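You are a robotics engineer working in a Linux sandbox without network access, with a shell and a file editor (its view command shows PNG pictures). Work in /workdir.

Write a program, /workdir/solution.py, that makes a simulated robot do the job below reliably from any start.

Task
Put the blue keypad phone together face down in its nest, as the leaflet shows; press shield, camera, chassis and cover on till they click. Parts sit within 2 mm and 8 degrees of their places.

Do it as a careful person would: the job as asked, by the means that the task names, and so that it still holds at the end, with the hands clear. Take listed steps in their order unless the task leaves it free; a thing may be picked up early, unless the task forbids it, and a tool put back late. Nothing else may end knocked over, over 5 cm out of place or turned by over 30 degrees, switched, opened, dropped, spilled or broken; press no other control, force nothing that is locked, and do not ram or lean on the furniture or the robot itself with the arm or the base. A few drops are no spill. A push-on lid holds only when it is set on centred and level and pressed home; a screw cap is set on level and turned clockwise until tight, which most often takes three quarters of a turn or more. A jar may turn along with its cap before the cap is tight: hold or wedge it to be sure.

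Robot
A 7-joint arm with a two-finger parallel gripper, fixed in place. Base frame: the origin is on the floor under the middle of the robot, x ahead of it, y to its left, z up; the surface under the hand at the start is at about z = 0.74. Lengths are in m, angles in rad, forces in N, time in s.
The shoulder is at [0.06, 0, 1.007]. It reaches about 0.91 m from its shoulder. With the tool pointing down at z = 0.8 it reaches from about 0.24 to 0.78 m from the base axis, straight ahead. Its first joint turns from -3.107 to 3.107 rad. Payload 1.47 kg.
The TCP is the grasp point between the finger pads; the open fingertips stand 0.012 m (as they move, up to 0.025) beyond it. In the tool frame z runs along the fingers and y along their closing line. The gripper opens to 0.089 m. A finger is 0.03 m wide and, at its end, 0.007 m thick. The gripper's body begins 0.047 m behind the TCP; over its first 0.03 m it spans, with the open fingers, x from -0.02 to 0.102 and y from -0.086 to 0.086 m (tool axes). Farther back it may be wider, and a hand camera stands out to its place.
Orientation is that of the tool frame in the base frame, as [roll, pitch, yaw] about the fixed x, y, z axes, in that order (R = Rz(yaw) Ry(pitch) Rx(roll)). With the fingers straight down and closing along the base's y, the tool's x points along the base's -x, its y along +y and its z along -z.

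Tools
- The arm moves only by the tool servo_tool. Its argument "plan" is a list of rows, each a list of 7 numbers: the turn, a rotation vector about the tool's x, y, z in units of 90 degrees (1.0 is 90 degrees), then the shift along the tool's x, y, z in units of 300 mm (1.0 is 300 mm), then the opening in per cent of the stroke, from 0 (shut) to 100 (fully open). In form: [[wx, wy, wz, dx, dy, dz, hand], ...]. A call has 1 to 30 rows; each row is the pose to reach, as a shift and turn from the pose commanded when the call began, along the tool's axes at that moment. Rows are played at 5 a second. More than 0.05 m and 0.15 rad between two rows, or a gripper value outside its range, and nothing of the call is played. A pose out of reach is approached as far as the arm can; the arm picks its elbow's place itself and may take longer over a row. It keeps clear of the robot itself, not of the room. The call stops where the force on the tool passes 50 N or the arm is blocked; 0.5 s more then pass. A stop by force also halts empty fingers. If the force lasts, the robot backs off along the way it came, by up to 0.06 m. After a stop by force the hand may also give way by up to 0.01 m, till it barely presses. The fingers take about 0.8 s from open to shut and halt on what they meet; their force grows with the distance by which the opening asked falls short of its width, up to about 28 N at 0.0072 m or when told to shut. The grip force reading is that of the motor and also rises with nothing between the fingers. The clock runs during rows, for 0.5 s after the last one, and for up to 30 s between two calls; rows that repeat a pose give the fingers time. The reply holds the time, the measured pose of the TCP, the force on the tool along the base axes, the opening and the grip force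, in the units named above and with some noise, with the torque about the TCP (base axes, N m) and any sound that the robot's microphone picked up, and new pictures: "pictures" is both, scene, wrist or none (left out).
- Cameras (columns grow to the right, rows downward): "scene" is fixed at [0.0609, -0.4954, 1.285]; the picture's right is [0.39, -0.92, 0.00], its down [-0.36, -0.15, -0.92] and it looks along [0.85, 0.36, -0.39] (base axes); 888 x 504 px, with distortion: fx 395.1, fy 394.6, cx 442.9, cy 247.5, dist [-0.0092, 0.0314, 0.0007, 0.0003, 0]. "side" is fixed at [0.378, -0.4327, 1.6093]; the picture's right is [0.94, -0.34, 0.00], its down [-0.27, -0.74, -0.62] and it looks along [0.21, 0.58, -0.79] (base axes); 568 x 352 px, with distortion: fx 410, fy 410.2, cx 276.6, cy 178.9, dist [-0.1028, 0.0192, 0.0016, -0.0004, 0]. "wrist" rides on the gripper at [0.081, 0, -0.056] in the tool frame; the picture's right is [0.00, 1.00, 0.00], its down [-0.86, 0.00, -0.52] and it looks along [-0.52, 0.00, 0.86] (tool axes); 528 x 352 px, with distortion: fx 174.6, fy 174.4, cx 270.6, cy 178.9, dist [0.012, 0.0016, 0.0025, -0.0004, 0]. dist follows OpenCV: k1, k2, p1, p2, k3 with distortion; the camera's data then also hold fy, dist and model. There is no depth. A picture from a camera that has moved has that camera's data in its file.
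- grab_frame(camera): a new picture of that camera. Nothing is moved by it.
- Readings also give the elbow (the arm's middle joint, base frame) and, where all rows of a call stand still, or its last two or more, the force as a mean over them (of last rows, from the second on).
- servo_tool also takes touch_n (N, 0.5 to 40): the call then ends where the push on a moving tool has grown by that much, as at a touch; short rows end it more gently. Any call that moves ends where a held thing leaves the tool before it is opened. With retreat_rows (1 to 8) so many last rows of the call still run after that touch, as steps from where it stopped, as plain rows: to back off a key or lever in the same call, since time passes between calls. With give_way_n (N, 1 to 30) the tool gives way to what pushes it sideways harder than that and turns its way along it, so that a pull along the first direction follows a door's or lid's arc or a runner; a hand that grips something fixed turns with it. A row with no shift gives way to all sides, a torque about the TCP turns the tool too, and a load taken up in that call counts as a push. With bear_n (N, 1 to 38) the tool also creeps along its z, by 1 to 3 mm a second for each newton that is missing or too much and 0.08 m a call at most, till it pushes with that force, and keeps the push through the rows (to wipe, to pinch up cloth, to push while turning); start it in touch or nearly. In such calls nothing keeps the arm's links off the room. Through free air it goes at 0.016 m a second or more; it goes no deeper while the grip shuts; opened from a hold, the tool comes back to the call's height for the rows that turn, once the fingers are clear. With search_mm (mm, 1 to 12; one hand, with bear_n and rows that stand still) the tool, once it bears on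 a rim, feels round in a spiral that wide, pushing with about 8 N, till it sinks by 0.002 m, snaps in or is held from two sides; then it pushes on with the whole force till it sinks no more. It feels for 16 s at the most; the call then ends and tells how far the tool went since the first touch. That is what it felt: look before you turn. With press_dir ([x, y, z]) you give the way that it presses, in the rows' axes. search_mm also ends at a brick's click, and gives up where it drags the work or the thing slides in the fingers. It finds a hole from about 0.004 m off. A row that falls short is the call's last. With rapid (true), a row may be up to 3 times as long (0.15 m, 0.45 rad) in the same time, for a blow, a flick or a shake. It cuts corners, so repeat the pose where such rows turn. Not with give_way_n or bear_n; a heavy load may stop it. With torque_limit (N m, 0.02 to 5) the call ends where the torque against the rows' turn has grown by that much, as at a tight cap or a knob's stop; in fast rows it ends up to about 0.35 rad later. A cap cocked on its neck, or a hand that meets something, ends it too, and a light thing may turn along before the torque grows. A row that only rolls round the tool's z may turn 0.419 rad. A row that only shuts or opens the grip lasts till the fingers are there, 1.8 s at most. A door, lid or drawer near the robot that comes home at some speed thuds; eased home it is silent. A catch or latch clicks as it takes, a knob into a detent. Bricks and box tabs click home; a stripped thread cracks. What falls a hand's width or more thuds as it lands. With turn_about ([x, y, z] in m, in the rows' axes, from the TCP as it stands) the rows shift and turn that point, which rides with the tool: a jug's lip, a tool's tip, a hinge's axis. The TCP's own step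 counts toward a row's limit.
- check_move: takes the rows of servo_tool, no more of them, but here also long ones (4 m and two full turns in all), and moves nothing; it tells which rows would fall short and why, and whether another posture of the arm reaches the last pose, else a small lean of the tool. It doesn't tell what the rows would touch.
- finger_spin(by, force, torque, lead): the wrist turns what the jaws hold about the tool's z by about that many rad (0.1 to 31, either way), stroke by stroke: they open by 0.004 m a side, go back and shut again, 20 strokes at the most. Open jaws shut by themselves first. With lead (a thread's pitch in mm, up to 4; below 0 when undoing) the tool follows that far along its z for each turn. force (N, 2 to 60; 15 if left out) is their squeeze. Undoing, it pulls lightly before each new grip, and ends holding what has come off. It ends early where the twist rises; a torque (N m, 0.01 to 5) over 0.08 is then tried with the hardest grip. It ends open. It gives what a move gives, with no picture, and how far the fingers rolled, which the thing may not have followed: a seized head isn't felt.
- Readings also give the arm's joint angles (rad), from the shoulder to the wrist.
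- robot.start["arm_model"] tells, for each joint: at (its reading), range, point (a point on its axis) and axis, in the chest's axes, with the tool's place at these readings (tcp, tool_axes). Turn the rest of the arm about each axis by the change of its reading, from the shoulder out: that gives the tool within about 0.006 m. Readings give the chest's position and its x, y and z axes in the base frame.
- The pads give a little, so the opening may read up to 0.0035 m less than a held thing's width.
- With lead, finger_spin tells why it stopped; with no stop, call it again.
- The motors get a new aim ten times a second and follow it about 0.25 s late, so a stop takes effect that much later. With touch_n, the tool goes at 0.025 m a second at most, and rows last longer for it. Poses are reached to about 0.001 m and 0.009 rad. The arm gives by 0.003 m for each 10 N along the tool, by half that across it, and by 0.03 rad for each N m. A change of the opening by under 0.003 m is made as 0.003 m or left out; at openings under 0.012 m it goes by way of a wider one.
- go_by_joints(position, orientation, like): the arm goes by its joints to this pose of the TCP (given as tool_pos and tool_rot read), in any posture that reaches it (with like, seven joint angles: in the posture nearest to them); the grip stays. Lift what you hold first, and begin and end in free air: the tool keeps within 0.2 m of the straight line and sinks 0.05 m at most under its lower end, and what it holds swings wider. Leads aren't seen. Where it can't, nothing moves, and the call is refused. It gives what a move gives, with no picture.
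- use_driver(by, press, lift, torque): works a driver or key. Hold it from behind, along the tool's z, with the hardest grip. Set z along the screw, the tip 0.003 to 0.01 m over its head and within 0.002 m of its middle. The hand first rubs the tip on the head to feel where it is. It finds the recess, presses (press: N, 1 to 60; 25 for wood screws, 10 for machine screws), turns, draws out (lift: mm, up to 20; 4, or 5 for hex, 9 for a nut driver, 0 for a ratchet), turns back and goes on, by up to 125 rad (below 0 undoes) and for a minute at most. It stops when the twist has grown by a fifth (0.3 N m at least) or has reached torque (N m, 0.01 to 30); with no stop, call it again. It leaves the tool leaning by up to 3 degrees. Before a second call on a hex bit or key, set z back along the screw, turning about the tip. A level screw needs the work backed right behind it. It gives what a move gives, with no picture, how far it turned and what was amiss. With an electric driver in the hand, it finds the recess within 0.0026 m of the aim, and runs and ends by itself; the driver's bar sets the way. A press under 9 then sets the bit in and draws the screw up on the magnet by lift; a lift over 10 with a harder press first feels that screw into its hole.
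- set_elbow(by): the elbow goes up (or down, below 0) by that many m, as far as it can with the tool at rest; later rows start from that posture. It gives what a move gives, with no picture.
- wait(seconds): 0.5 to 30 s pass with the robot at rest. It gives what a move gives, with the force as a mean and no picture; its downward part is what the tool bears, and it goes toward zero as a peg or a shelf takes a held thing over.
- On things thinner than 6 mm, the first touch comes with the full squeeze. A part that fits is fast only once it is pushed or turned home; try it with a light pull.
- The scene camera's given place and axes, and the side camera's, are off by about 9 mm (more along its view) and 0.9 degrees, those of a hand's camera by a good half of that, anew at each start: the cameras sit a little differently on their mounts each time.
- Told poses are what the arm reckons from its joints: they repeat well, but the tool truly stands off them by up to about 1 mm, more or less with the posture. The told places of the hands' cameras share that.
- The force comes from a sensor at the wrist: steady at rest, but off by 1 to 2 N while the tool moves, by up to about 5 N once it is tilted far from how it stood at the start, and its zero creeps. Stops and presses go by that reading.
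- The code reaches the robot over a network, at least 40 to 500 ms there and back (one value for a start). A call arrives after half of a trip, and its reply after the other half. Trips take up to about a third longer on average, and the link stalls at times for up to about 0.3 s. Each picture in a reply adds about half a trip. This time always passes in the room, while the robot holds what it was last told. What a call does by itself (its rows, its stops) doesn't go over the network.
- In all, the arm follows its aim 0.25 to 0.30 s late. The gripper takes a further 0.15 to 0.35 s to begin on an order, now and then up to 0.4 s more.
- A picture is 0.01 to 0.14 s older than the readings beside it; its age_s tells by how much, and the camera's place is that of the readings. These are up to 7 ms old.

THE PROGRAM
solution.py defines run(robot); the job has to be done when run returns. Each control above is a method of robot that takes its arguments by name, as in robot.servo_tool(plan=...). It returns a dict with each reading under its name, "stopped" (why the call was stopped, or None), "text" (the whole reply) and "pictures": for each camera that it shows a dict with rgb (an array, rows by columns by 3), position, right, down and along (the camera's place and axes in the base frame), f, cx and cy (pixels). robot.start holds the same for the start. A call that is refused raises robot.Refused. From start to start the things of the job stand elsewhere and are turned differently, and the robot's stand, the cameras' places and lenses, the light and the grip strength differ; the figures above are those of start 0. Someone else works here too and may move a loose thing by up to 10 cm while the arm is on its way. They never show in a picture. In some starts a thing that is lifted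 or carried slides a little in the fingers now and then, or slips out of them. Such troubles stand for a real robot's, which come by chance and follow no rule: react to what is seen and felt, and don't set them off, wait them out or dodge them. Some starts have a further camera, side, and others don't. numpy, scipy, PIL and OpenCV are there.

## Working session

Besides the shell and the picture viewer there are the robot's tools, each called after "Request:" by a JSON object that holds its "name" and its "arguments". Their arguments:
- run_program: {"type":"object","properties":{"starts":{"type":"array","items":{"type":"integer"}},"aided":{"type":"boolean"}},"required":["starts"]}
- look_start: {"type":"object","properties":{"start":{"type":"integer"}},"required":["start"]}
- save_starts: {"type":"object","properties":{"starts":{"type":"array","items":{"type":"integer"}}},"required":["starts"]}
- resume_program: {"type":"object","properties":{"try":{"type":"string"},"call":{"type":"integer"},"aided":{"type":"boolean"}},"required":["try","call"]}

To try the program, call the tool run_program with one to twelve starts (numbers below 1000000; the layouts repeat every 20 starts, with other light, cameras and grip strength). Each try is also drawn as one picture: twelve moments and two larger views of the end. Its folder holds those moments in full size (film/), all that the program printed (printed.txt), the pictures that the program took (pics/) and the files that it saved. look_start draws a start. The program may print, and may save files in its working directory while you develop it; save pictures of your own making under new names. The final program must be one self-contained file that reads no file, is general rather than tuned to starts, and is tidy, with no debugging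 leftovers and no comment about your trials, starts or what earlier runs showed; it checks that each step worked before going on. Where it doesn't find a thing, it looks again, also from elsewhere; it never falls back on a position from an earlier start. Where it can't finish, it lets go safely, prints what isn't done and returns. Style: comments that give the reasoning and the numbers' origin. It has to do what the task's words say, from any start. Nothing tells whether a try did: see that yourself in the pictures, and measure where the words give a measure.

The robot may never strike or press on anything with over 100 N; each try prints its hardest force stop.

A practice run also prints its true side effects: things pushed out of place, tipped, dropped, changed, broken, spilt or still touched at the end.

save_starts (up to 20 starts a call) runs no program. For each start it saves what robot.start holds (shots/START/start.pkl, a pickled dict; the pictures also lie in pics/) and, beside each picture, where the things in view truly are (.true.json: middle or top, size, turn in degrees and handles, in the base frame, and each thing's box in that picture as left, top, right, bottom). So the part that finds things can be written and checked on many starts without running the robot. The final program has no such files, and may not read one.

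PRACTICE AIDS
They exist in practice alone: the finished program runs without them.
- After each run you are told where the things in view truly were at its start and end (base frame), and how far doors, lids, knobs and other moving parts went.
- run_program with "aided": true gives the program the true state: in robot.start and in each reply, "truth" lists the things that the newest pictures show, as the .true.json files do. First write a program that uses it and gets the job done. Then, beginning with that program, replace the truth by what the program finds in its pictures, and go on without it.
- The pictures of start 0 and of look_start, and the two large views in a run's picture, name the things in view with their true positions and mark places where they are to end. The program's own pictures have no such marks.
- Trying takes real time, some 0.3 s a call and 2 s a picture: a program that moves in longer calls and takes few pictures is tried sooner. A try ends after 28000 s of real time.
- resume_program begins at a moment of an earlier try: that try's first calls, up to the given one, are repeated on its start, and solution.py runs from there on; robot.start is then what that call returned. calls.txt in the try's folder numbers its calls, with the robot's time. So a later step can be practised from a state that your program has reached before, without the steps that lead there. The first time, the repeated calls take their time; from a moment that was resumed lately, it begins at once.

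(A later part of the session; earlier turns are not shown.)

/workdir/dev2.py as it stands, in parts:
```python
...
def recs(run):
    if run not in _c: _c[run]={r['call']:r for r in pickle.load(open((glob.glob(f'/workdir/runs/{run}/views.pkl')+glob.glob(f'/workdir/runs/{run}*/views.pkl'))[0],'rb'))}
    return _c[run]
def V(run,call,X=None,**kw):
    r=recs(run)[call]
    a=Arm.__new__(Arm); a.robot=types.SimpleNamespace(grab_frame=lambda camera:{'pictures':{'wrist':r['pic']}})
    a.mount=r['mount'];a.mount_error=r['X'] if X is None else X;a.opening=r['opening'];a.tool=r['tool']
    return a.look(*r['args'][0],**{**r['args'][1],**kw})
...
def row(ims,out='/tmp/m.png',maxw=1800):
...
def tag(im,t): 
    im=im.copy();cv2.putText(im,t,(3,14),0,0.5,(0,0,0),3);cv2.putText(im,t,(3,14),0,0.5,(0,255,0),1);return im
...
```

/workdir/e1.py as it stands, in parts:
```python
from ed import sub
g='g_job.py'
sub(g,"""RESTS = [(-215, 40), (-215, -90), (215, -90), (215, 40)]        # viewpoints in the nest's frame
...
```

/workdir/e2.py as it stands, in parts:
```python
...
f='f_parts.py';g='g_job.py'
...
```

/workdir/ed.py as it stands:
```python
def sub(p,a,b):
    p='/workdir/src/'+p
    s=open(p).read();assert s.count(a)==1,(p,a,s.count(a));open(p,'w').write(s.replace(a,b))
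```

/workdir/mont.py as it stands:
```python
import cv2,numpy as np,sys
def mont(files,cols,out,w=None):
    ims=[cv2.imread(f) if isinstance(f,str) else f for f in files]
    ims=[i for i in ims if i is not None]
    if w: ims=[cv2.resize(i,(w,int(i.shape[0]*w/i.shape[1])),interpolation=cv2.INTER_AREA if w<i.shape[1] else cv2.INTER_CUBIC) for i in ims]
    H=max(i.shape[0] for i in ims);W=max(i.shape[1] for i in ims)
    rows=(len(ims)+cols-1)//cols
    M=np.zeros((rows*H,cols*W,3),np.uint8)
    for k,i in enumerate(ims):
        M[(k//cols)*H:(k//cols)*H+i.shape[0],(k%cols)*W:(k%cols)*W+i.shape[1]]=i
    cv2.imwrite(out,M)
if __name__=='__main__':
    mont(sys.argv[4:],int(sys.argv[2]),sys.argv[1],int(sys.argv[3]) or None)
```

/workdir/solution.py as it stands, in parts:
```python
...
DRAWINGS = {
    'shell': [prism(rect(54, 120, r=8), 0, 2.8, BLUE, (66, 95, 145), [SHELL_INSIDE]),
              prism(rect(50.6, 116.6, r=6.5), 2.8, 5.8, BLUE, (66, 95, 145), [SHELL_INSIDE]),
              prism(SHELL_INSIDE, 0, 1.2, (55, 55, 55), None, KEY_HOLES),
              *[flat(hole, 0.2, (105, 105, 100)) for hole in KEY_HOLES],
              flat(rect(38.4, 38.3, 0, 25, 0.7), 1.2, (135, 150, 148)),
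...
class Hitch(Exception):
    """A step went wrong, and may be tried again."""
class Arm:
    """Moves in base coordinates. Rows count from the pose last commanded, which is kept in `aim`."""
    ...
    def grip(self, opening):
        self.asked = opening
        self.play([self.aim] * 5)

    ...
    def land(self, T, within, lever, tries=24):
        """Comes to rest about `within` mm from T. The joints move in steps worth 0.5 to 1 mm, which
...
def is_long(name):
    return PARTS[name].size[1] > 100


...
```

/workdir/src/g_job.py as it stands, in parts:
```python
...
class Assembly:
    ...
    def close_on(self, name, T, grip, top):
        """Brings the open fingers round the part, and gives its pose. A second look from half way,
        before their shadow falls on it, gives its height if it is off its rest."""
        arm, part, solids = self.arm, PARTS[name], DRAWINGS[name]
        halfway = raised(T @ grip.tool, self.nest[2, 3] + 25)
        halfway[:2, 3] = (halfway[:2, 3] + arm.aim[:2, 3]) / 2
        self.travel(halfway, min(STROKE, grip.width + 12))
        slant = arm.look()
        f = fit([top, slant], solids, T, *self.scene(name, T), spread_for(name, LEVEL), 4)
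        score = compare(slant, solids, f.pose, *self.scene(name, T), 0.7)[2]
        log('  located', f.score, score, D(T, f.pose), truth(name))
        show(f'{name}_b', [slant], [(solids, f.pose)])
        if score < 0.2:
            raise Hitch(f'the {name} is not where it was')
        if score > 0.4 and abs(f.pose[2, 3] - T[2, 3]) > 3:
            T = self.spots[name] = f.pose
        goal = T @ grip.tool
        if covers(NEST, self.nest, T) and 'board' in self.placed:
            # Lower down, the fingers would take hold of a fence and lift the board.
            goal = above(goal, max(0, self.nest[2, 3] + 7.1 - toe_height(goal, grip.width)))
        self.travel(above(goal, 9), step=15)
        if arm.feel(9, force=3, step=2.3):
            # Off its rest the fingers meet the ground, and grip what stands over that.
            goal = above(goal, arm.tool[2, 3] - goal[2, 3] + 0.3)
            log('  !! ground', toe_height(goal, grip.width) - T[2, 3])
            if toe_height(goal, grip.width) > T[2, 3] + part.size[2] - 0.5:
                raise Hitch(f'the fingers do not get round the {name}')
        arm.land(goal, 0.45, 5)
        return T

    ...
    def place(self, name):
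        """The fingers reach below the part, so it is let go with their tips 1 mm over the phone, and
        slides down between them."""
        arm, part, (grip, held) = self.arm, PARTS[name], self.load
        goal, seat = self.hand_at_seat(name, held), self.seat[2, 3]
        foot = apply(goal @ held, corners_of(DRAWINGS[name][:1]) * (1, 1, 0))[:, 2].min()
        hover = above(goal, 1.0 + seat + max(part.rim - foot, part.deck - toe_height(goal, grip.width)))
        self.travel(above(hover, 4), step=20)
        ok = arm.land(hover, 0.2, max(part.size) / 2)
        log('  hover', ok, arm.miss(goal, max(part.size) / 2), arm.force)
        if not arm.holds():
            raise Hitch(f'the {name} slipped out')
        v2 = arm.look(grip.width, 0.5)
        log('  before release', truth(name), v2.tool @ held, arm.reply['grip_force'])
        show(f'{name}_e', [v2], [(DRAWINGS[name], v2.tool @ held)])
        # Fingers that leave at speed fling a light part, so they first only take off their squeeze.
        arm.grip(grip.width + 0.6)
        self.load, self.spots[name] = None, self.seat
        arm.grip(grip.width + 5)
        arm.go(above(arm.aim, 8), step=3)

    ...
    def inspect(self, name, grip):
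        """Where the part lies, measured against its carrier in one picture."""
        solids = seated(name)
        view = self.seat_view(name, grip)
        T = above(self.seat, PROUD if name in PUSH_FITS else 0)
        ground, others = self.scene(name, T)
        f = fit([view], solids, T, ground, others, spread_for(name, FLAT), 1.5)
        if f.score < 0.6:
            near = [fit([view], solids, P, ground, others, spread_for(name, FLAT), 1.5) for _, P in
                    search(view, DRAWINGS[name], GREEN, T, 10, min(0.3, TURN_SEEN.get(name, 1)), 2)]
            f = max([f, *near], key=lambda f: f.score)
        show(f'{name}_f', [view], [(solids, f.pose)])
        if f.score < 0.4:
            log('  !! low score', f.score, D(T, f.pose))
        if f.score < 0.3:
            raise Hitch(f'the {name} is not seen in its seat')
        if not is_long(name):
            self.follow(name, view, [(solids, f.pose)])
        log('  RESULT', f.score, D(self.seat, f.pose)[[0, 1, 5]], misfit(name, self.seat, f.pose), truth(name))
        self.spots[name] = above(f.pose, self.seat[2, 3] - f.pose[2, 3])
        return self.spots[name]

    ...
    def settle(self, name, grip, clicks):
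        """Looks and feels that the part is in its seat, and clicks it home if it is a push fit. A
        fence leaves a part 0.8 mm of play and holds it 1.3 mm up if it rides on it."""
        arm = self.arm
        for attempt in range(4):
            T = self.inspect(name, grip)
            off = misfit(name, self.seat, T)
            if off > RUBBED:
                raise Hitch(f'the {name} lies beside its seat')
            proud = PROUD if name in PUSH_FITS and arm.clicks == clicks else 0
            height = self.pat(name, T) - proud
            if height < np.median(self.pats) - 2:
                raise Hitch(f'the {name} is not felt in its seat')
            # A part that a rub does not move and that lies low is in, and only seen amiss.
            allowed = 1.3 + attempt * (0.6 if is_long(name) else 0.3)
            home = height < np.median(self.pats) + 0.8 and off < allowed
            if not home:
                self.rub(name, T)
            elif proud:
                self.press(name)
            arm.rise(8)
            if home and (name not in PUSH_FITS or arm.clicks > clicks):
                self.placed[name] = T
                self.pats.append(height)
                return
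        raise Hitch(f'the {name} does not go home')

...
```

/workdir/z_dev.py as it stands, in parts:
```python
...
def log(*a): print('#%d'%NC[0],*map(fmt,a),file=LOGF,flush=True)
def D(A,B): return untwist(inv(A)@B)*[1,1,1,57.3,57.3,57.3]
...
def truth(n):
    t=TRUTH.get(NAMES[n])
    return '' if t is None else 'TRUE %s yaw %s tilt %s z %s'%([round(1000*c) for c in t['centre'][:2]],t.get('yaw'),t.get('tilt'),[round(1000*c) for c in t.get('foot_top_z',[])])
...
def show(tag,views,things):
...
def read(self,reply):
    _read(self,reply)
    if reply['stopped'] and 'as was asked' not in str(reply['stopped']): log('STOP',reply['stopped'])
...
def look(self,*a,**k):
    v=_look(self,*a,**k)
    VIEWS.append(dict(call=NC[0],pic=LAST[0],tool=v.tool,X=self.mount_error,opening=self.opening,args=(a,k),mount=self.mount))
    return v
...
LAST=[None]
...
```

```bash
cd /workdir && ls -la runs/*/views.pkl | tail; ls runs/020_start45 | grep -v ov_; grep -E 'RESULT|PAT|rub|CLICK|press|whole|carrier' runs/020_start45/log.txt | tail -42 | cut -c1-170; tail -30 runs/020_start45/printed.txt
```

```text
-rw-r--r-- 1 agent agent 11165552 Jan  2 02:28 runs/011_start14/views.pkl
-rw-r--r-- 1 agent agent  8932523 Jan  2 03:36 runs/014_start15/views.pkl
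-rw-r--r-- 1 agent agent  3349951 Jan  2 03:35 runs/014_start19/views.pkl
-rw-r--r-- 1 agent agent 33496031 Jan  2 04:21 runs/015_start7/views.pkl
-rw-r--r-- 1 agent agent 39636990 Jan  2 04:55 runs/016_start16/views.pkl
-rw-r--r-- 1 agent agent 40753479 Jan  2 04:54 runs/016_start4/views.pkl
calls.txt
film.png
log.txt
printed.txt
solution.py
states.pkl
#369   carrier 0.76 0.34 [ 0.05  0.03 -0.24]
#389   whole 0.66 0.33 [-0.56  0.03  0.38] in nest [ 0.23 -1.09  0.46]
#389   carrier 0.67 0.34 [ 0.   -0.01 -0.05]
#389   RESULT 0.85 [ 0.08  0.61 -0.44] 0.71 TRUE [630, 47] yaw -90.0 tilt 0 z [759, 760]
#394   PAT -0.43 -0.39 [-0.5 -0.3  1.1]
#397   whole 0.68 0.32 [-0.08  0.03  0.05] in nest [ 0.15 -1.06  0.5 ]
#397   carrier 0.67 0.32 [ 0.    0.02 -0.06]
#415   whole 0.70 0.33 [ 0.02 -0.08  0.03] in nest [ 0.17 -1.13  0.53]
#415   carrier 0.69 0.33 [-0.09  0.08 -0.04]
#415   RESULT 0.92 [ 0.29  0.3  -1.47] 0.58 TRUE [593, 46] yaw -90.0 tilt 0 z [759, 764]
#422   PAT -0.43 -0.40 [-0.1 -0.2  1.4]
#425   whole 0.74 1.00 [ 0.33 -0.17 -0.81] in nest [ 0.51 -1.31 -0.28]
#425   carrier 0.57 1.00 [ 0.28  0.58 -0.15]
#446   RESULT 0.60 [-0.51  0.36  0.31] 0.83 TRUE [639, 46] yaw -90.0 tilt 0 z [758, 767]
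#451   PAT 0.92 -0.41 [ 0.1 -0.4  1.4]
#452   press 8 0.00 [-1.2  0.4  7.5]
#453   press 13 -0.20 [-4.3 -0.6 14.3]
#454   press 18 -0.30 [-4.3 -0.5 18.2]
#455   press 23 -1.80 [-5.5  0.2 21.4]
#455   CLICK True
#458   whole 0.70 0.51 [0.36 0.47 0.13] in nest [ 0.87 -0.84 -0.16]
#458   carrier 0.66 0.51 [0.01 0.01 0.02]
#478   whole 0.77 0.49 [ 0.03 -0.24  0.04] in nest [ 0.89 -1.07 -0.12]
#478   carrier 0.77 0.49 [-0.01  0.03 -0.  ]
#478   RESULT 0.88 [0.01 0.02 0.48] 0.22 TRUE [630, 46] yaw -89.0 tilt 1 z [762, 768]
#483   PAT -0.17 -0.40 [0.  0.  1.6]
#486   whole 0.69 1.00 [-0.41  0.09 -0.02] in nest [ 0.49 -0.99 -0.13]
#486   carrier 0.68 1.00 [ 0.01 -0.08 -0.05]
#515   RESULT 0.52 [-0.8  -0.23 -1.11] 1.96 TRUE [638, 46] yaw -90.0 tilt 0 z [765, 770]
#520   PAT 0.90 -0.39 [0.1 0.1 1.5]
#520   !! rub [ 0.52 -1.76  0.  ] 1.11
#524   RESULT 0.47 [-0.91 -0.45 -1.25] 2.23 TRUE [639, 46] yaw -90.0 tilt 0 z [765, 770]
#529   PAT 1.00 -0.39 [-0.2 -0.2  1.4]
#529   !! rub [ 0.89 -1.81  0.  ] 1.25
#533   RESULT 0.42 [-0.98  0.51 -1.59] 2.65 TRUE [639, 46] yaw -90.0 tilt 0 z [765, 770]
#538   PAT 0.92 -0.39 [ 0.  -0.2  1.6]
#538   !! rub [-0.97 -1.87  0.  ] 1.59
#542   RESULT 0.53 [-0.74 -0.01 -0.62] 1.39 TRUE [639, 46] yaw -90.0 tilt 0 z [765, 770]
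#547   PAT 0.79 -0.39 [ 0.3 -0.3  1.6]
#548   press 8 -0.20 [-0.7 -0.3  7.3]
#549   press 13 -1.40 [-4.1 -0.6 13. ]
#549   CLICK True
```

```bash
cd /workdir && python - <<'E'
from ed import sub
# fix 1
sub('g_job.py',"""            # A part that a rub does not move and that lies low is in, and only seen amiss.
            allowed = 1.3 + attempt * (0.6 if is_long(name) else 0.3)
""","""            # A part that a rub does not move and that lies low is in, and only seen amiss. The
            # ends of a long push fit are seen only to 2 mm or so, but its click tells the truth.
            allowed = 1.3 + attempt * (0.6 if is_long(name) else 0.3)
            if proud and is_long(name) and attempt != 1:
                allowed = 3.0
""")
# fix 2
sub('g_job.py',"if score < 0.2:\n            raise Hitch(f'the {name} is not where it was')","if score < 0.1:\n            raise Hitch(f'the {name} is not where it was')")
sub('g_job.py',"""        ok = arm.land(hover, 0.2, max(part.size) / 2)
        log('  hover', ok, arm.miss""","""        arm.land(hover, 0.2, max(part.size) / 2)
        log('  hover', arm.miss""")
sub('g_job.py',"""        v2 = arm.look(grip.width, 0.5)
        log('  before release', truth(name), v2.tool @ held, arm.reply['grip_force'])
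        show(f'{name}_e', [v2], [(DRAWINGS[name], v2.tool @ held)])
""","""        log('  before release', arm.tool @ held, arm.opening, arm.reply['grip_force'])
""")
sub('g_job.py',"""        if f.score < 0.4:
            log('  !! low score', f.score, D(T, f.pose))
""","""        log('  !! low score' if f.score < 0.4 else '  score', f.score, D(T, f.pose))
""")
E
cat > build.py <<'E'
import glob,sys,re
fs=sorted(glob.glob('/workdir/src/[a-y]_*.py'))
text='\n\n'.join(open(f).read().strip('\n')+'\n' for f in fs)
if sys.argv[1:]:
    text+=''.join('\n'+open('/workdir/'+a).read() for a in sys.argv[1:])
else:
    text=''.join(l for l in text.splitlines(True) if not re.match(r'\s*(log|show)\(',l))
open('/workdir/solution.py','w').write(text)
compile(text,'s','exec');print('built',len(text.splitlines()),'lines',sys.argv[1:])
E
python - <<'E'
s=open('/workdir/z_dev.py').read()
s=s.replace("pic=LAST[0],","pic={**LAST[0],'rgb':cv2.imencode('.png',LAST[0]['rgb'])[1]},")
open('/workdir/z_dev.py','w').write(s)
s=open('/workdir/dev2.py').read()
s=s.replace("    a=Arm.__new__(Arm);","    if r['pic']['rgb'].ndim<3: r['pic']['rgb']=cv2.imdecode(r['pic']['rgb'],1)\n    a=Arm.__new__(Arm);")
open('/workdir/dev2.py','w').write(s)
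E
python build.py && grep -nE "truth|\bD\(|log\(|show\(" solution.py; python build.py z_dev.py
```

```text
built 1214 lines []
393:        image = np.log(np.maximum(image, 0) + 0.1 * image[weight > 0].mean()) * weight[..., None]
1132:            # ends of a long push fit are seen only to 2 mm or so, but its click tells the truth.
built 1329 lines ['z_dev.py']
```

Request:
{"name": "run_program", "arguments": {"starts": [62,63,64,71,72,73,74,75,77,78]}}

```text
start 62: the program ran to its end; ended at 971 s after 509 calls; force stops 0; side effects: none; picture: runs/021_start62/film.png
truly, at the start (base frame, m): blue front shell middle [0.5, 0.221, 0.756], turned -81.0 degrees; white number pad middle [0.707, -0.095, 0.755], turned -78.0 degrees; green menu pad middle [0.546, -0.057, 0.755], turned -78.0 degrees; long green board middle [0.473, 0.395, 0.754], turned -81.0 degrees; small screen module middle [0.692, -0.021, 0.754], turned -78.0 degrees; ringer speaker middle [0.561, -0.13, 0.755], turned -78.0 degrees; yellow sim card middle [0.576, -0.201, 0.753], turned -78.0 degrees; small grey battery middle [0.63, 0.249, 0.756], turned -81.0 degrees; steel board shield middle [0.723, -0.17, 0.755], turned -78.0 degrees; rear chassis middle [0.486, 0.308, 0.757], turned -81.0 degrees; blue battery cover middle [0.61, 0.377, 0.756], turned 9.0 degrees; ribbed rest middle [0.659, -0.403, 0.745], turned -90.0 degrees
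truly, at the end (base frame, m): blue front shell middle [0.639, 0.097, 0.757], turned -90.0 degrees; white number pad middle [0.605, 0.097, 0.756], turned -91.0 degrees; green menu pad middle [0.633, 0.096, 0.756], turned -90.0 degrees; long green board middle [0.638, 0.096, 0.76], turned -90.0 degrees; small screen module middle [0.663, 0.096, 0.757], turned -90.0 degrees; ringer speaker middle [0.592, 0.096, 0.762], turned -90.0 degrees; yellow sim card middle [0.63, 0.097, 0.76], turned -90.0 degrees; small grey battery middle [0.63, 0.097, 0.765], turned -90.0 degrees; steel board shield middle [0.665, 0.096, 0.761], turned -91.0 degrees; rear chassis middle [0.639, 0.097, 0.761], turned -90.0 degrees; blue battery cover middle [0.639, 0.097, 0.766], turned -90.0 degrees; module rest middle [0.638, -0.114, 0.746], turned -78.0 degrees; housing rest middle [0.54, 0.316, 0.746], turned -81.0 degrees; leaflet middle [0.899, 0.082, 0.873], turned -92.0 degrees

start 63: the program ran to its end; ended at 1142 s after 564 calls; force stops 0; side effects: none; picture: runs/021_start63/film.png
truly, at the start (base frame, m): blue front shell middle [0.583, 0.22, 0.756], turned -90.0 degrees; white number pad middle [0.729, -0.087, 0.755], turned -77.0 degrees; green menu pad middle [0.567, -0.053, 0.755], turned -77.0 degrees; long green board middle [0.583, 0.396, 0.754], turned -90.0 degrees; small screen module middle [0.712, -0.014, 0.754], turned -77.0 degrees; black earpiece middle [0.637, -0.033, 0.754], turned -77.0 degrees; white torch module middle [0.661, -0.136, 0.755], turned -77.0 degrees; coin motor middle [0.673, -0.187, 0.755], turned -77.0 degrees; ringer speaker middle [0.584, -0.126, 0.755], turned -77.0 degrees; yellow sim card middle [0.6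, -0.196, 0.753], turned -77.0 degrees; small grey battery middle [0.716, 0.228, 0.756], turned -90.0 degrees; steel board shield middle [0.746, -0.162, 0.755], turned -77.0 degrees; square camera middle [0.649, -0.085, 0.755], turned -77.0 degrees; rear chassis middle [0.583, 0.308, 0.757], turned -90.0 degrees; blue battery cover middle [0.716, 0.358, 0.756], turned 0.0 degrees; module rest middle [0.66, -0.108, 0.746], turned -77.0 degrees
truly, at the end (base frame, m): blue front shell middle [0.639, 0.097, 0.757], turned -90.0 degrees; white number pad middle [0.606, 0.097, 0.756], turned -90.0 degrees; green menu pad middle [0.634, 0.097, 0.756], turned -90.0 degrees; long green board middle [0.639, 0.097, 0.76], turned -90.0 degrees; small screen module middle [0.664, 0.097, 0.757], turned -90.0 degrees; white torch module middle [0.686, 0.082, 0.762], turned -90.0 degrees; coin motor middle [0.686, 0.112, 0.761], turned -86.0 degrees; ringer speaker middle [0.593, 0.097, 0.762], turned -90.0 degrees; yellow sim card middle [0.63, 0.097, 0.76], turned -90.0 degrees; small grey battery middle [0.63, 0.097, 0.765], turned -90.0 degrees; steel board shield middle [0.666, 0.097, 0.761], turned -90.0 degrees; rear chassis middle [0.639, 0.097, 0.761], turned -90.0 degrees; blue battery cover middle [0.639, 0.097, 0.766], turned -90.0 degrees; module rest middle [0.66, -0.108, 0.746], turned -77.0 degrees; housing rest middle [0.633, 0.312, 0.746], turned -89.0 degrees; leaflet middle [0.923, 0.172, 0.873], turned -87.0 degrees
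cover: stopped in row 14: the held thing left the tool; the commanded pose is now the measured one; trying again

start 64: the program ran to its end; ended at 1156 s after 549 calls; force stops 0; side effects: none; picture: runs/021_start64/film.png
truly, at the start (base frame, m): blue front shell middle [0.282, 0.555, 0.756], turned -42.0 degrees; white number pad middle [0.58, 0.466, 0.755], turned -26.0 degrees; green menu pad middle [0.452, 0.361, 0.755], turned -26.0 degrees; long green board middle [0.152, 0.673, 0.754], turned -42.0 degrees; small screen module middle [0.513, 0.499, 0.754], turned -26.0 degrees; black earpiece middle [0.481, 0.428, 0.754], turned -26.0 degrees; white torch module middle [0.577, 0.382, 0.755], turned -26.0 degrees; coin motor middle [0.623, 0.36, 0.755], turned -26.0 degrees; ringer speaker middle [0.52, 0.329, 0.755], turned -26.0 degrees; yellow sim card middle [0.584, 0.297, 0.753], turned -26.0 degrees; small grey battery middle [0.366, 0.658, 0.756], turned -42.0 degrees; steel board shield middle [0.65, 0.432, 0.755], turned -26.0 degrees; square camera middle [0.529, 0.405, 0.755], turned -26.0 degrees; rear chassis middle [0.217, 0.614, 0.757], turned -42.0 degrees; blue battery cover middle [0.269, 0.746, 0.756], turned 48.0 degrees; module rest middle [0.554, 0.399, 0.746], turned -26.0 degrees
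truly, at the end (base frame, m): blue front shell middle [0.418, 0.555, 0.757], turned -45.0 degrees; white number pad middle [0.394, 0.532, 0.756], turned -45.0 degrees; green menu pad middle [0.414, 0.552, 0.756], turned -45.0 degrees; long green board middle [0.418, 0.556, 0.76], turned -45.0 degrees; small screen module middle [0.436, 0.573, 0.757], turned -45.0 degrees; black earpiece middle [0.455, 0.592, 0.757], turned -45.0 degrees; white torch module middle [0.462, 0.578, 0.762], turned -45.0 degrees; coin motor middle [0.441, 0.599, 0.761], turned -42.0 degrees; ringer speaker middle [0.386, 0.523, 0.762], turned -45.0 degrees; yellow sim card middle [0.412, 0.549, 0.76], turned -45.0 degrees; small grey battery middle [0.412, 0.549, 0.765], turned -45.0 degrees; steel board shield middle [0.438, 0.575, 0.761], turned -46.0 degrees; square camera middle [0.452, 0.589, 0.762], turned -45.0 degrees; rear chassis middle [0.418, 0.555, 0.761], turned -45.0 degrees; blue battery cover middle [0.419, 0.555, 0.768], turned -45.0 degrees; housing rest middle [0.254, 0.654, 0.746], turned -42.0 degrees
cover: the cover does not go home; trying again
Not done: the cover is not in sight. Still to be fitted: cover

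start 71: the program ran to its end; ended at 1228 s after 581 calls; force stops 0; side effects: none; picture: runs/021_start71/film.png
truly, at the start (base frame, m): blue front shell middle [0.507, 0.085, 0.756], turned -94.0 degrees; white number pad middle [0.651, -0.228, 0.755], turned -87.0 degrees; green menu pad middle [0.497, -0.166, 0.755], turned -87.0 degrees; long green board middle [0.52, 0.26, 0.754], turned -94.0 degrees; small screen module middle [0.647, -0.153, 0.754], turned -87.0 degrees; white torch module middle [0.576, -0.265, 0.755], turned -87.0 degrees; ringer speaker middle [0.502, -0.241, 0.755], turned -87.0 degrees; yellow sim card middle [0.506, -0.313, 0.753], turned -87.0 degrees; small grey battery middle [0.641, 0.084, 0.756], turned -94.0 degrees; steel board shield middle [0.656, -0.304, 0.755], turned -87.0 degrees; square camera middle [0.573, -0.212, 0.755], turned -87.0 degrees; rear chassis middle [0.514, 0.173, 0.757], turned -94.0 degrees; blue battery cover middle [0.65, 0.213, 0.756], turned -4.0 degrees; housing rest middle [0.569, 0.169, 0.746], turned -94.0 degrees
truly, at the end (base frame, m): blue front shell middle [0.639, -0.053, 0.757], turned -90.0 degrees; white number pad middle [0.605, -0.054, 0.756], turned -90.0 degrees; green menu pad middle [0.633, -0.054, 0.756], turned -90.0 degrees; long green board middle [0.639, -0.054, 0.76], turned -90.0 degrees; small screen module middle [0.664, -0.054, 0.757], turned -90.0 degrees; ringer speaker middle [0.594, -0.056, 0.762], turned -85.0 degrees; yellow sim card middle [0.629, -0.057, 0.761], turned -83.0 degrees; small grey battery middle [0.629, -0.054, 0.766], turned -90.0 degrees; steel board shield middle [0.666, -0.054, 0.761], turned -89.0 degrees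; rear chassis middle [0.638, -0.053, 0.763], turned -90.0 degrees; blue battery cover middle [0.638, -0.053, 0.768], turned -90.0 degrees; module rest middle [0.58, -0.237, 0.746], turned -87.0 degrees; housing rest middle [0.569, 0.169, 0.746], turned -94.0 degrees; leaflet middle [0.87, -0.12, 0.873], turned -85.0 degrees
cover: the cover does not go home; trying again

start 72: the program ran to its end; ended at 991 s after 512 calls; force stops 0; side effects: none; picture: runs/021_start72/film.png
truly, at the start (base frame, m): blue front shell middle [0.233, 0.596, 0.756], turned -37.0 degrees; white number pad middle [0.595, 0.397, 0.755], turned -63.0 degrees; green menu pad middle [0.43, 0.39, 0.755], turned -63.0 degrees; long green board middle [0.094, 0.703, 0.754], turned -37.0 degrees; small screen module middle [0.56, 0.464, 0.754], turned -63.0 degrees; black earpiece middle [0.493, 0.427, 0.754], turned -63.0 degrees; white torch module middle [0.542, 0.333, 0.755], turned -63.0 degrees; coin motor middle [0.566, 0.287, 0.755], turned -63.0 degrees; ringer speaker middle [0.464, 0.324, 0.755], turned -63.0 degrees; yellow sim card middle [0.497, 0.26, 0.753], turned -63.0 degrees; small grey battery middle [0.308, 0.706, 0.756], turned -37.0 degrees; steel board shield middle [0.63, 0.329, 0.755], turned -63.0 degrees; square camera middle [0.517, 0.38, 0.755], turned -63.0 degrees; rear chassis middle [0.163, 0.649, 0.757], turned -37.0 degrees; blue battery cover middle [0.205, 0.785, 0.756], turned 53.0 degrees; module rest middle [0.533, 0.36, 0.746], turned -63.0 degrees
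truly, at the end (base frame, m): blue front shell middle [0.418, 0.555, 0.757], turned -45.0 degrees; white number pad middle [0.395, 0.531, 0.756], turned -45.0 degrees; green menu pad middle [0.415, 0.552, 0.756], turned -45.0 degrees; long green board middle [0.418, 0.555, 0.76], turned -45.0 degrees; small screen module middle [0.436, 0.573, 0.757], turned -45.0 degrees; black earpiece middle [0.455, 0.592, 0.757], turned -45.0 degrees; white torch module middle [0.462, 0.578, 0.762], turned -45.0 degrees; coin motor middle [0.441, 0.599, 0.761], turned -46.0 degrees; ringer speaker middle [0.386, 0.523, 0.762], turned -45.0 degrees; yellow sim card middle [0.412, 0.549, 0.76], turned -45.0 degrees; small grey battery middle [0.412, 0.549, 0.765], turned -45.0 degrees; steel board shield middle [0.437, 0.574, 0.761], turned -45.0 degrees; square camera middle [0.452, 0.589, 0.762], turned -45.0 degrees; rear chassis middle [0.418, 0.555, 0.761], turned -45.0 degrees; blue battery cover middle [0.418, 0.555, 0.766], turned -45.0 degrees; module rest middle [0.533, 0.36, 0.746], turned -63.0 degrees

start 73: the program ran to its end; ended at 1074 s after 507 calls; force stops 0; side effects: none; picture: runs/021_start73/film.png
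truly, at the start (base frame, m): blue front shell middle [0.602, 0.13, 0.756], turned -92.0 degrees; white number pad middle [0.629, -0.233, 0.755], turned -105.0 degrees; green menu pad middle [0.503, -0.127, 0.755], turned -105.0 degrees; long green board middle [0.608, 0.306, 0.754], turned -92.0 degrees; small screen module middle [0.649, -0.161, 0.754], turned -105.0 degrees; black earpiece middle [0.574, -0.143, 0.754], turned -105.0 degrees; white torch module middle [0.546, -0.245, 0.755], turned -105.0 degrees; coin motor middle [0.533, -0.295, 0.755], turned -105.0 degrees; ringer speaker middle [0.483, -0.199, 0.755], turned -105.0 degrees; yellow sim card middle [0.464, -0.269, 0.753], turned -105.0 degrees; small grey battery middle [0.735, 0.133, 0.756], turned -92.0 degrees; steel board shield middle [0.609, -0.308, 0.755], turned -105.0 degrees; square camera middle [0.56, -0.194, 0.755], turned -105.0 degrees; rear chassis middle [0.605, 0.218, 0.757], turned -92.0 degrees; blue battery cover middle [0.74, 0.263, 0.756], turned -2.0 degrees; module rest middle [0.558, -0.219, 0.746], turned -105.0 degrees
truly, at the end (base frame, m): blue front shell middle [0.639, -0.003, 0.757], turned -90.0 degrees; white number pad middle [0.605, -0.003, 0.756], turned -90.0 degrees; green menu pad middle [0.633, -0.003, 0.756], turned -90.0 degrees; long green board middle [0.638, -0.003, 0.76], turned -90.0 degrees; small screen module middle [0.664, -0.003, 0.757], turned -90.0 degrees; ringer speaker middle [0.592, -0.004, 0.762], turned -90.0 degrees; yellow sim card middle [0.629, -0.003, 0.76], turned -90.0 degrees; small grey battery middle [0.63, -0.003, 0.765], turned -90.0 degrees; steel board shield middle [0.665, -0.003, 0.761], turned -90.0 degrees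; rear chassis middle [0.639, -0.003, 0.761], turned -90.0 degrees; blue battery cover middle [0.639, -0.003, 0.766], turned -90.0 degrees; module rest middle [0.558, -0.219, 0.746], turned -105.0 degrees; housing rest middle [0.66, 0.216, 0.746], turned -92.0 degrees; leaflet middle [0.913, -0.036, 0.873], turned -88.0 degrees

start 74: the program ran to its end; ended at 1009 s after 522 calls; force stops 0; side effects: none; picture: runs/021_start74/film.png
truly, at the start (base frame, m): blue front shell middle [0.52, 0.151, 0.756], turned -100.0 degrees; white number pad middle [0.686, -0.174, 0.755], turned -74.0 degrees; green menu pad middle [0.523, -0.149, 0.755], turned -74.0 degrees; long green board middle [0.551, 0.324, 0.754], turned -100.0 degrees; small screen module middle [0.665, -0.102, 0.754], turned -74.0 degrees; black earpiece middle [0.592, -0.126, 0.754], turned -74.0 degrees; white torch module middle [0.622, -0.228, 0.755], turned -74.0 degrees; coin motor middle [0.636, -0.277, 0.755], turned -74.0 degrees; ringer speaker middle [0.544, -0.221, 0.755], turned -74.0 degrees; yellow sim card middle [0.564, -0.29, 0.753], turned -74.0 degrees; small grey battery middle [0.652, 0.136, 0.756], turned -100.0 degrees; steel board shield middle [0.708, -0.248, 0.755], turned -74.0 degrees; square camera middle [0.607, -0.177, 0.755], turned -74.0 degrees; rear chassis middle [0.535, 0.238, 0.757], turned -100.0 degrees; blue battery cover middle [0.675, 0.264, 0.756], turned -10.0 degrees; module rest middle [0.619, -0.199, 0.746], turned -74.0 degrees
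truly, at the end (base frame, m): blue front shell middle [0.639, -0.003, 0.757], turned -90.0 degrees; white number pad middle [0.605, -0.003, 0.756], turned -90.0 degrees; green menu pad middle [0.633, -0.003, 0.756], turned -90.0 degrees; long green board middle [0.638, -0.003, 0.76], turned -90.0 degrees; small screen module middle [0.664, -0.003, 0.757], turned -90.0 degrees; ringer speaker middle [0.592, -0.003, 0.762], turned -90.0 degrees; yellow sim card middle [0.629, -0.003, 0.76], turned -90.0 degrees; small grey battery middle [0.63, -0.003, 0.765], turned -90.0 degrees; steel board shield middle [0.665, -0.003, 0.761], turned -90.0 degrees; rear chassis middle [0.639, -0.003, 0.761], turned -90.0 degrees; blue battery cover middle [0.639, -0.003, 0.766], turned -90.0 degrees; module rest middle [0.619, -0.199, 0.746], turned -74.0 degrees; housing rest middle [0.59, 0.228, 0.746], turned -100.0 degrees; leaflet middle [0.918, -0.001, 0.873], turned -91.0 degrees

start 75: the program ran to its end; ended at 1057 s after 547 calls; force stops 0; side effects: none; picture: runs/021_start75/film.png
truly, at the start (base frame, m): blue front shell middle [0.406, 0.546, 0.756], turned -42.0 degrees; white number pad middle [0.704, 0.313, 0.755], turned -39.0 degrees; green menu pad middle [0.555, 0.241, 0.755], turned -39.0 degrees; long green board middle [0.276, 0.665, 0.754], turned -42.0 degrees; small screen module middle [0.646, 0.36, 0.754], turned -39.0 degrees; black earpiece middle [0.599, 0.3, 0.754], turned -39.0 degrees; ringer speaker middle [0.613, 0.194, 0.755], turned -39.0 degrees; yellow sim card middle [0.668, 0.148, 0.753], turned -39.0 degrees; small grey battery middle [0.489, 0.649, 0.756], turned -42.0 degrees; steel board shield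 middle [0.764, 0.264, 0.755], turned -39.0 degrees; rear chassis middle [0.341, 0.605, 0.757], turned -42.0 degrees; blue battery cover middle [0.394, 0.737, 0.756], turned 48.0 degrees; module rest middle [0.662, 0.254, 0.746], turned -39.0 degrees
truly, at the end (base frame, m): blue front shell middle [0.524, 0.449, 0.757], turned -45.0 degrees; white number pad middle [0.501, 0.426, 0.756], turned -45.0 degrees; green menu pad middle [0.52, 0.446, 0.756], turned -45.0 degrees; long green board middle [0.525, 0.45, 0.76], turned -45.0 degrees; small screen module middle [0.542, 0.467, 0.757], turned -45.0 degrees; ringer speaker middle [0.492, 0.417, 0.762], turned -45.0 degrees; yellow sim card middle [0.518, 0.443, 0.76], turned -45.0 degrees; small grey battery middle [0.518, 0.443, 0.765], turned -45.0 degrees; steel board shield middle [0.544, 0.469, 0.761], turned -44.0 degrees; rear chassis middle [0.524, 0.449, 0.761], turned -45.0 degrees; blue battery cover middle [0.524, 0.449, 0.766], turned -45.0 degrees; module rest middle [0.662, 0.254, 0.746], turned -39.0 degrees; housing rest middle [0.378, 0.646, 0.746], turned -43.0 degrees; leaflet middle [0.732, 0.653, 0.873], turned -44.0 degrees

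start 77: the program ran to its end; ended at 1071 s after 507 calls; force stops 0; side effects: none; picture: runs/021_start77/film.png
truly, at the start (base frame, m): blue front shell middle [0.356, 0.483, 0.756], turned -30.0 degrees; white number pad middle [0.707, 0.327, 0.755], turned -39.0 degrees; green menu pad middle [0.559, 0.254, 0.755], turned -39.0 degrees; long green board middle [0.204, 0.572, 0.754], turned -30.0 degrees; small screen module middle [0.649, 0.374, 0.754], turned -39.0 degrees; black earpiece middle [0.602, 0.313, 0.754], turned -39.0 degrees; white torch module middle [0.685, 0.246, 0.755], turned -39.0 degrees; coin motor middle [0.725, 0.213, 0.755], turned -39.0 degrees; ringer speaker middle [0.617, 0.207, 0.755], turned -39.0 degrees; yellow sim card middle [0.673, 0.162, 0.753], turned -39.0 degrees; small grey battery middle [0.416, 0.603, 0.756], turned -30.0 degrees; steel board shield middle [0.767, 0.278, 0.755], turned -39.0 degrees; square camera middle [0.643, 0.279, 0.755], turned -39.0 degrees; rear chassis middle [0.28, 0.528, 0.757], turned -30.0 degrees; blue battery cover middle [0.303, 0.668, 0.756], turned 60.0 degrees; module rest middle [0.666, 0.268, 0.746], turned -39.0 degrees
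truly, at the end (base frame, m): blue front shell middle [0.524, 0.449, 0.757], turned -45.0 degrees; white number pad middle [0.501, 0.426, 0.756], turned -45.0 degrees; green menu pad middle [0.521, 0.446, 0.756], turned -45.0 degrees; long green board middle [0.524, 0.449, 0.76], turned -45.0 degrees; small screen module middle [0.542, 0.468, 0.757], turned -45.0 degrees; black earpiece middle [0.561, 0.486, 0.757], turned -44.0 degrees; white torch module middle [0.568, 0.472, 0.762], turned -47.0 degrees; coin motor middle [0.547, 0.493, 0.761], turned -63.0 degrees; ringer speaker middle [0.491, 0.417, 0.762], turned -45.0 degrees; yellow sim card middle [0.517, 0.443, 0.76], turned -45.0 degrees; small grey battery middle [0.518, 0.444, 0.765], turned -45.0 degrees; steel board shield middle [0.543, 0.469, 0.761], turned -46.0 degrees; square camera middle [0.558, 0.483, 0.762], turned -45.0 degrees; rear chassis middle [0.524, 0.449, 0.761], turned -45.0 degrees; blue battery cover middle [0.524, 0.449, 0.766], turned -45.0 degrees; module rest middle [0.666, 0.268, 0.746], turned -39.0 degrees

start 78: the program ran to its end; ended at 866 s after 361 calls; force stops 0; side effects: none; picture: runs/021_start78/film.png
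truly, at the start (base frame, m): blue front shell middle [0.586, 0.149, 0.756], turned -93.0 degrees; white number pad middle [0.681, -0.125, 0.755], turned -75.0 degrees; green menu pad middle [0.518, -0.096, 0.755], turned -75.0 degrees; long green board middle [0.595, 0.324, 0.754], turned -93.0 degrees; small screen module middle [0.661, -0.053, 0.754], turned -75.0 degrees; black earpiece middle [0.587, -0.074, 0.754], turned -75.0 degrees; white torch module middle [0.615, -0.177, 0.755], turned -75.0 degrees; coin motor middle [0.628, -0.227, 0.755], turned -75.0 degrees; ringer speaker middle [0.537, -0.168, 0.755], turned -75.0 degrees; yellow sim card middle [0.555, -0.238, 0.753], turned -75.0 degrees; small grey battery middle [0.719, 0.15, 0.756], turned -93.0 degrees; steel board shield middle [0.7, -0.199, 0.755], turned -75.0 degrees; square camera middle [0.601, -0.125, 0.755], turned -75.0 degrees; rear chassis middle [0.59, 0.236, 0.757], turned -93.0 degrees; blue battery cover middle [0.725, 0.28, 0.756], turned -3.0 degrees; housing rest middle [0.645, 0.234, 0.746], turned -93.0 degrees
truly, at the end (base frame, m): blue front shell middle [0.639, 0.047, 0.757], turned -90.0 degrees; white number pad middle [0.606, 0.047, 0.756], turned -90.0 degrees; green menu pad middle [0.633, 0.047, 0.756], turned -90.0 degrees; long green board middle [0.639, 0.047, 0.762], turned -90.0 degrees; small screen module middle [0.663, 0.047, 0.757], turned -90.0 degrees; black earpiece middle [0.69, 0.047, 0.759], turned -90.0 degrees; white torch module middle [0.615, -0.177, 0.755], turned -75.0 degrees; coin motor middle [0.628, -0.227, 0.755], turned -75.0 degrees; ringer speaker middle [0.537, -0.168, 0.755], turned -75.0 degrees; yellow sim card middle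 [0.555, -0.238, 0.753], turned -75.0 degrees; small grey battery middle [0.719, 0.15, 0.756], turned -93.0 degrees; steel board shield middle [0.7, -0.199, 0.755], turned -75.0 degrees; square camera middle [0.685, 0.047, 0.767], turned -91.0 degrees; rear chassis middle [0.59, 0.236, 0.757], turned -93.0 degrees; blue battery cover middle [0.725, 0.28, 0.756], turned -3.0 degrees; housing rest middle [0.645, 0.234, 0.746], turned -93.0 degrees
camera: the camera does not go home; trying again
Not done: the camera is not in sight. Still to be fitted: camera, shield, motor, torch, SIM, speaker, chassis, battery, cover
```

```bash
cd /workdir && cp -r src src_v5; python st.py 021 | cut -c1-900
```

```text
021_start62 | board:#209 !! rub [-0.61 -1.67 0. ] -1.00
021_start63 | number pad:#133 !! rub [-0.9 -0.75 0. ] 1.57 | cover:#503 STOP stopped in row 14: the held thing left the tool; t | cover:#503 !! Hitch stopped in row 14: the held thing left the too
021_start64 | motor:#275 !! ground -6.36 | cover:#472 !! rub [ 1.73 -2.06 0. ] 2.32 | cover:#481 !! rub [ 1.65 -3.5 0. ] 3.98 | cover:#490 !! rub [ 1.97 -3.15 0. ] 4.06 | cover:#499 !! rub [ 1.81 -2.91 0. ] 2.81 | cover:#501 !! Hitch the cover does not go home
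021_start71 | battery:#456 !! rub [1.66 0.33 0. ] -0.39 | battery:#465 !! rub [1.47 0.6 0. ] -0.43 | battery:#475 !! rub [1.42 0.65 0. ] -0.52 | cover:#511 !! rub [-0.5 -1.42 0. ] 0.45 | cover:#521 !! rub [1.33 0.44 0. ] 0.99 | cover:#530 !! rub [-1.12 -1.41 0. ] 0.51 | cover:#539 !! rub [0.82 1.4 0. ] 0.25 | cover:#541 !! Hitch the cover does not go home
021_start72 | board:#209 !! rub [-1.64 -2.25 0. ] -0.63
021_start73 | board:#216 !! rub [-0.53 1.79 0. ] -0.32
021_start74 | board:#198 !! rub [ 1.65 -0.28 0. ] -0.02 | chassis:#418 !! rub [-3.69 0.02 0. ] -0.79 | chassis:#427 !! rub [-2.64 -0.29 0. ] -0.69
021_start75 | motor:#299 !! ground -6.72 | battery:#475 !! rub [ 1.24 -0.82 0. ] -0.06
021_start77 | board:#211 !! rub [-0.27 -2.2 0. ] -0.58
021_start78 | screen:#174 !! rub [-8.33 -1.17 0. ] -0.19 | camera:#250 STOP stopped in row 5: the arm was blocked; the command | camera:#262 !! rub [-1.14 -0.89 0. ] -0.80 | camera:#273 !! rub [1.4 0.07 0. ] 0.66 | camera:#285 !! rub [-0.76 0.54 0. ] 2.53 | camera:#297 !! rub [ 0.96 -0.88 0. ] -1.42 | camera:#299 !! Hitch the camera does not go home
earpiece   spot>=0.86 next<=0.59 close>=0.85 slant>=0.86 seat>=0.84 whole>=0.81 off 0.85/1.10 pat -0.47..-0.12 
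screen     spot>=0.85 next<=0.38 close>=0.84 slant>=0.85 seat>=0.63 whole>=0.79 off 0.56/7.40 pat -0.50..1.21 
speaker    spot>=0.78 next<=0.47 close>=0.85 slant>=0.87 seat>=0.88 whole>=0.62 off 0.26/0.67 pat -0.32..0.26 
number pad spot>=0.83 next<=0.54 close>=0.86 slant>=0.90 seat>=0.90 whole>=0.71 off 0.41/0.79 pat -0.27..1.31 
camera     spot>=0.51 next<=0.63 close>=0.00 slant>=0.85 seat>=0.43 whole>=0.49 off 0.42/0.80 pat 1.11..5.30 [8, 8, 13, 13, 13, 13, 13, 13, 18]
torch      spot>=0.82 next<=0.62 close>=0.81 slant>=0.85 seat>=0.93 whole>=0.54 off 0.38/0.50 pat -0.31..0.13 
motor      spot>=0.59 next<=0.52 close>=0.82 slant>=0.41 seat>=0.91 whole>=0.53 off 0.31/0.65 pat -0.30..0.18 
chassis    spot>=0.73 next<=0.43 close>=0.78 slant>=0.76 seat>=0.56 whole>=0.67 off 1.38/3.06 pat 1.09..1.33 [23, 28, 28, 28, 28, 28, 28, 33, 33]
battery    spot>=0.72 next<=0.58 close>=0.73 slant>=0.68 seat>=0.80 whole>=0.47 off 0.50/0.80 pat -0.24..1.19 
SIM        spot>=0.58 next<=0.30 close>=0.76 slant>=0.78 seat>=0.78 whole>=0.60 off 0.42/0.45 pat -0.04..0.27 
cover      spot>=0.69 next<=0.35 close>=0.00 slant>=0.50 seat>=0.46 whole>=0.61 off 1.17/6.97 pat -0.45..2.32 [18, 18, 18, 18, 23, 23, 23, 23]
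menu pad   spot>=0.59 next<=0.40 close>=0.63 slant>=0.63 seat>=0.92 whole>=0.62 off 0.39/0.72 pat -0.30..0.20 
shield     spot>=0.63 next<=0.52 close>=0.63 slant>=0.71 seat>=0.82 whole>=0.65 off 0.38/0.65 pat 1.09..1.48 [18, 18, 18, 23, 23, 28, 28, 28, 28]
board      spot>=0.58 next<=0.38 close>=0.75 slant>=0.59 seat>=0.52 whole>=0.84 off 1.21/2.04 pat -0.36..1.96 
shell      spot>=0.51 next<=0.44 close>=0.00 slant>=0.66 seat>=0.67 whole>=0.00 off 0.30/0.57 pat -0.16..0.44 
```

```bash
cd /workdir && awk '/INSTALL earpiece/,/INSTALL shield/' runs/021_start78/log.txt | cut -c1-150 | head -75
```

```text
#122 #### INSTALL earpiece t=277 cpu=41 ['joint angles: [0.6, 0.572, -0.564, 1.904, 0.424, 0.785, 1.372]'] [ 0.  0.  0.  0.  0. -0.]
#122 grip earpiece 0 -10 0.00
#124   whole 0.83 1.00 [ 0.12 -0.13 -0.19] in nest [ 0.52 -0.49 -0.09]
#124   carrier 0.80 1.00 [ 0.01 -0.01 -0.01]
#124 grip earpiece 0 -10 0.00
#126 == earpiece 0.87 [587.36 -74.17 752.94 -75.50°] 
#126 grip earpiece 0 -10 0.00
#128   located 0.89 0.88 [-0.07 -0.   -0.73  0.    0.    0.18] 
#132   gripped 16.00 18.10 [-0.3 -0.4 -0.1] [ 0.05 -0.03 -0.18 -0.06]
#133   in grip  [587.39 -74.28 752.94 -75.61°]
#139   hover [-0.09  0.06  7.07  0.  ] [-0.1 -0.3 -0.4]
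#139   before release [689.39 46.35 762.18 -90.11°] 16.00 18.00
#144   score 0.91 [-0.02  1.05 -0.   -0.    0.    0.24]
#144   whole 0.81 0.99 [-0.24  0.12  0.  ] in nest [ 0.28 -0.37 -0.09]
#144   carrier 0.78 0.99 [ 0.01 -0.01  0.01]
#144   RESULT 0.91 [0.24 0.92 0.21] 0.95 
#149   PAT -0.01 0.13 [-0.2 -0.3  1.8]
#150 #### INSTALL screen t=332 cpu=41 ['joint angles: [0.469, 0.824, -0.534, 1.475, 0.475, 0.972, 1.374]'] [ 0. -0.  0.  0.  0. -0.]
#150 grip screen 0 0 0.00
#152   whole 0.87 0.89 [ 0.06  0.08 -0.01] in nest [ 0.34 -0.29 -0.1 ]
#152   carrier 0.84 0.89 [0.02 0.02 0.  ]
#152 grip screen 0 0 0.00
#154 == screen 0.87 [661.13 -52.13 752.94 -75.24°] 
#154 grip screen 0 0 0.00
#156   located 0.88 0.88 [ 0.04  0.05  0.24 -0.   -0.    0.01] 
#159   gripped 41.00 18.10 [-0.1 -0.3  0. ] [ 0.11 -0.14  0.23 -0.23]
#160   in grip  [661.09 -51.97 752.94 -75.56°]
#163   hover [-0.1  -0.03  9.53 -0.06] [-0.2 -0.4 -0.1]
#163   before release [663.30 46.49 764.66 -90.29°] 41.00 18.30
#168   score 0.63 [-0.36  6.96  0.    0.   -0.   -0.11]
#168   whole 0.79 0.89 [ 0.34 -0.12 -0.2 ] in nest [ 0.68 -0.41 -0.3 ]
#168   carrier 0.74 0.90 [ 0.24 -0.23 -0.1 ]
#168   RESULT 0.63 [-1.08  7.33  0.19] 7.40 
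#174   PAT 1.32 0.11 [-0.1 -0.3  1.9]
#174   !! rub [-8.33 -1.17  0.  ] -0.19
#178   score 0.94 [-0.58 -0.15  0.01 -0.   -0.    0.37]
#178   whole 0.85 0.87 [-0.22  0.22 -0.17] in nest [ 0.46 -0.19 -0.47]
#178   carrier 0.84 0.87 [ 0.02 -0.01 -0.01]
#178   RESULT 0.94 [-0.17 -0.58  0.45] 0.74 
#183   PAT -0.08 0.11 [-0.5 -0.2  2.1]
#184 #### INSTALL board t=405 cpu=44 ['joint angles: [0.504, 0.74, -0.532, 1.618, 0.45, 0.911, 1.374]'] [ 0.  0.  0. -0.  0.  0.]
#184 grip board 0 0 0.00
#186   whole 0.85 1.00 [-0.43  0.12  0.31] in nest [ 0.03 -0.06 -0.16]
#186   carrier 0.85 1.00 [ 0.   -0.21 -0.1 ]
#186 grip board 0 0 0.00
#188 == board 0.76 [594.18 324.32 752.94 -92.82°] 
#188 grip board 0 0 0.00
#190   located 0.63 0.62 [-0.02 -0.    0.21  0.   -0.   -0.  ] 
#196   gripped 47.10 18.10 [-0.3 -0.2 -0.1] [ 0.23  0.5   0.4  -0.09]
#197   in grip  [594.20 324.77 752.94 -92.95°]
#203   hover [-0.1  -0.14  7.01  0.  ] [-0.1 -0.1 -0.3]
#203   before release [638.30 46.78 765.15 -90.29°] 47.10 18.10
#208   score 0.52 [ 0.53 -0.21  0.01  0.   -0.    0.46]
#208   RESULT 0.52 [ 0.53 -0.21  0.46] 0.99 
#213   PAT 0.82 0.06 [-1.2 -0.2  2.4]
#214 #### INSTALL camera t=468 cpu=47 ['joint angles: [0.543, 0.574, -0.508, 1.871, 0.379, 0.798, 1.403]'] [ 0.  0.  0.  0. -0.  0.]
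#214 grip camera 0 -8 0.00
#216   whole 0.55 1.00 [-0.36 -0.07 -0.23] in nest [-0.32 -0.13 -0.38]
#216   carrier 0.57 1.00 [-0.07 -0.28  0.05]
#216 grip camera 0 -8 0.00
#218 == camera 0.80 [600.86 -124.99 752.94 -75.09°] 
#218 grip camera 0 -8 0.00
#220   located 0.87 0.87 [-0.05 -0.01 -0.45 -0.    0.   -0.11] 
#223   gripped 8.70 19.00 [-0.1 -0.1 -0.1] [-0.03  0.08  0.8  -0.01]
#224   in grip  [600.76 -124.62 752.94 -75.15°]
#250 STOP stopped in row 5: the arm was blocked; the commanded pose is now the measured one
#250   hover [1.74 0.41 8.69 0.01] [-0.9 -0.4  3.6]
#250   before release [686.87 47.21 767.88 -89.83°] 8.70 19.50
#255   score 0.47 [ 0.03  1.31  0.   -0.   -0.    0.67]
#255   whole 0.52 0.99 [ 0.13  0.69 -0.09] in nest [-0.19  0.56 -0.47]
#255   carrier 0.54 1.00 [-0.   -0.01  0.01]
#255   RESULT 0.47 [-0.28  0.35  0.8 ] 0.42 
#262   PAT 5.19 0.11 [-0.3  0.1  2.2]
#262   !! rub [-1.14 -0.89  0.  ] -0.80
#266   score 0.60 [ 0.3  -1.27 -0.   -0.   -0.   -1.  ]
```

```bash
cd /workdir && ls runs/021_start78 | grep -v ov_ ; ls -la runs/021_start78/views.pkl; python - <<'E'
from dev2 import *
r='021_start78'
print(sorted(recs(r))[:70])
ims=[]
for c in (144,160,168,178,186,208):
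    v=V(r,c); im=(255*np.clip(v.rgb/255*1.2,0,1)**0.7).astype(np.uint8)[:,:,::-1]
    ims.append(tag(cv2.resize(im[60:352,110:420],None,fx=1.9,fy=1.9,interpolation=cv2.INTER_CUBIC),str(c)))
row(ims)
E
```

```text
calls.txt
film
film.png
log.txt
pics
printed.txt
solution.py
states.pkl
views.pkl
-rw-r--r-- 1 agent agent 22235671 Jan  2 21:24 runs/021_start78/views.pkl
[3, 6, 8, 10, 12, 14, 16, 18, 30, 32, 34, 36, 38, 40, 42, 44, 49, 60, 68, 70, 72, 77, 87, 96, 98, 100, 107, 115, 124, 126, 128, 133, 144, 152, 154, 156, 160, 168, 178, 186, 188, 190, 197, 208, 216, 218, 220, 224, 255, 266, 277, 289, 303, 305, 307, 309, 311, 313, 315, 317, 319, 321, 323, 325, 327, 329, 331, 333, 335, 337]
```

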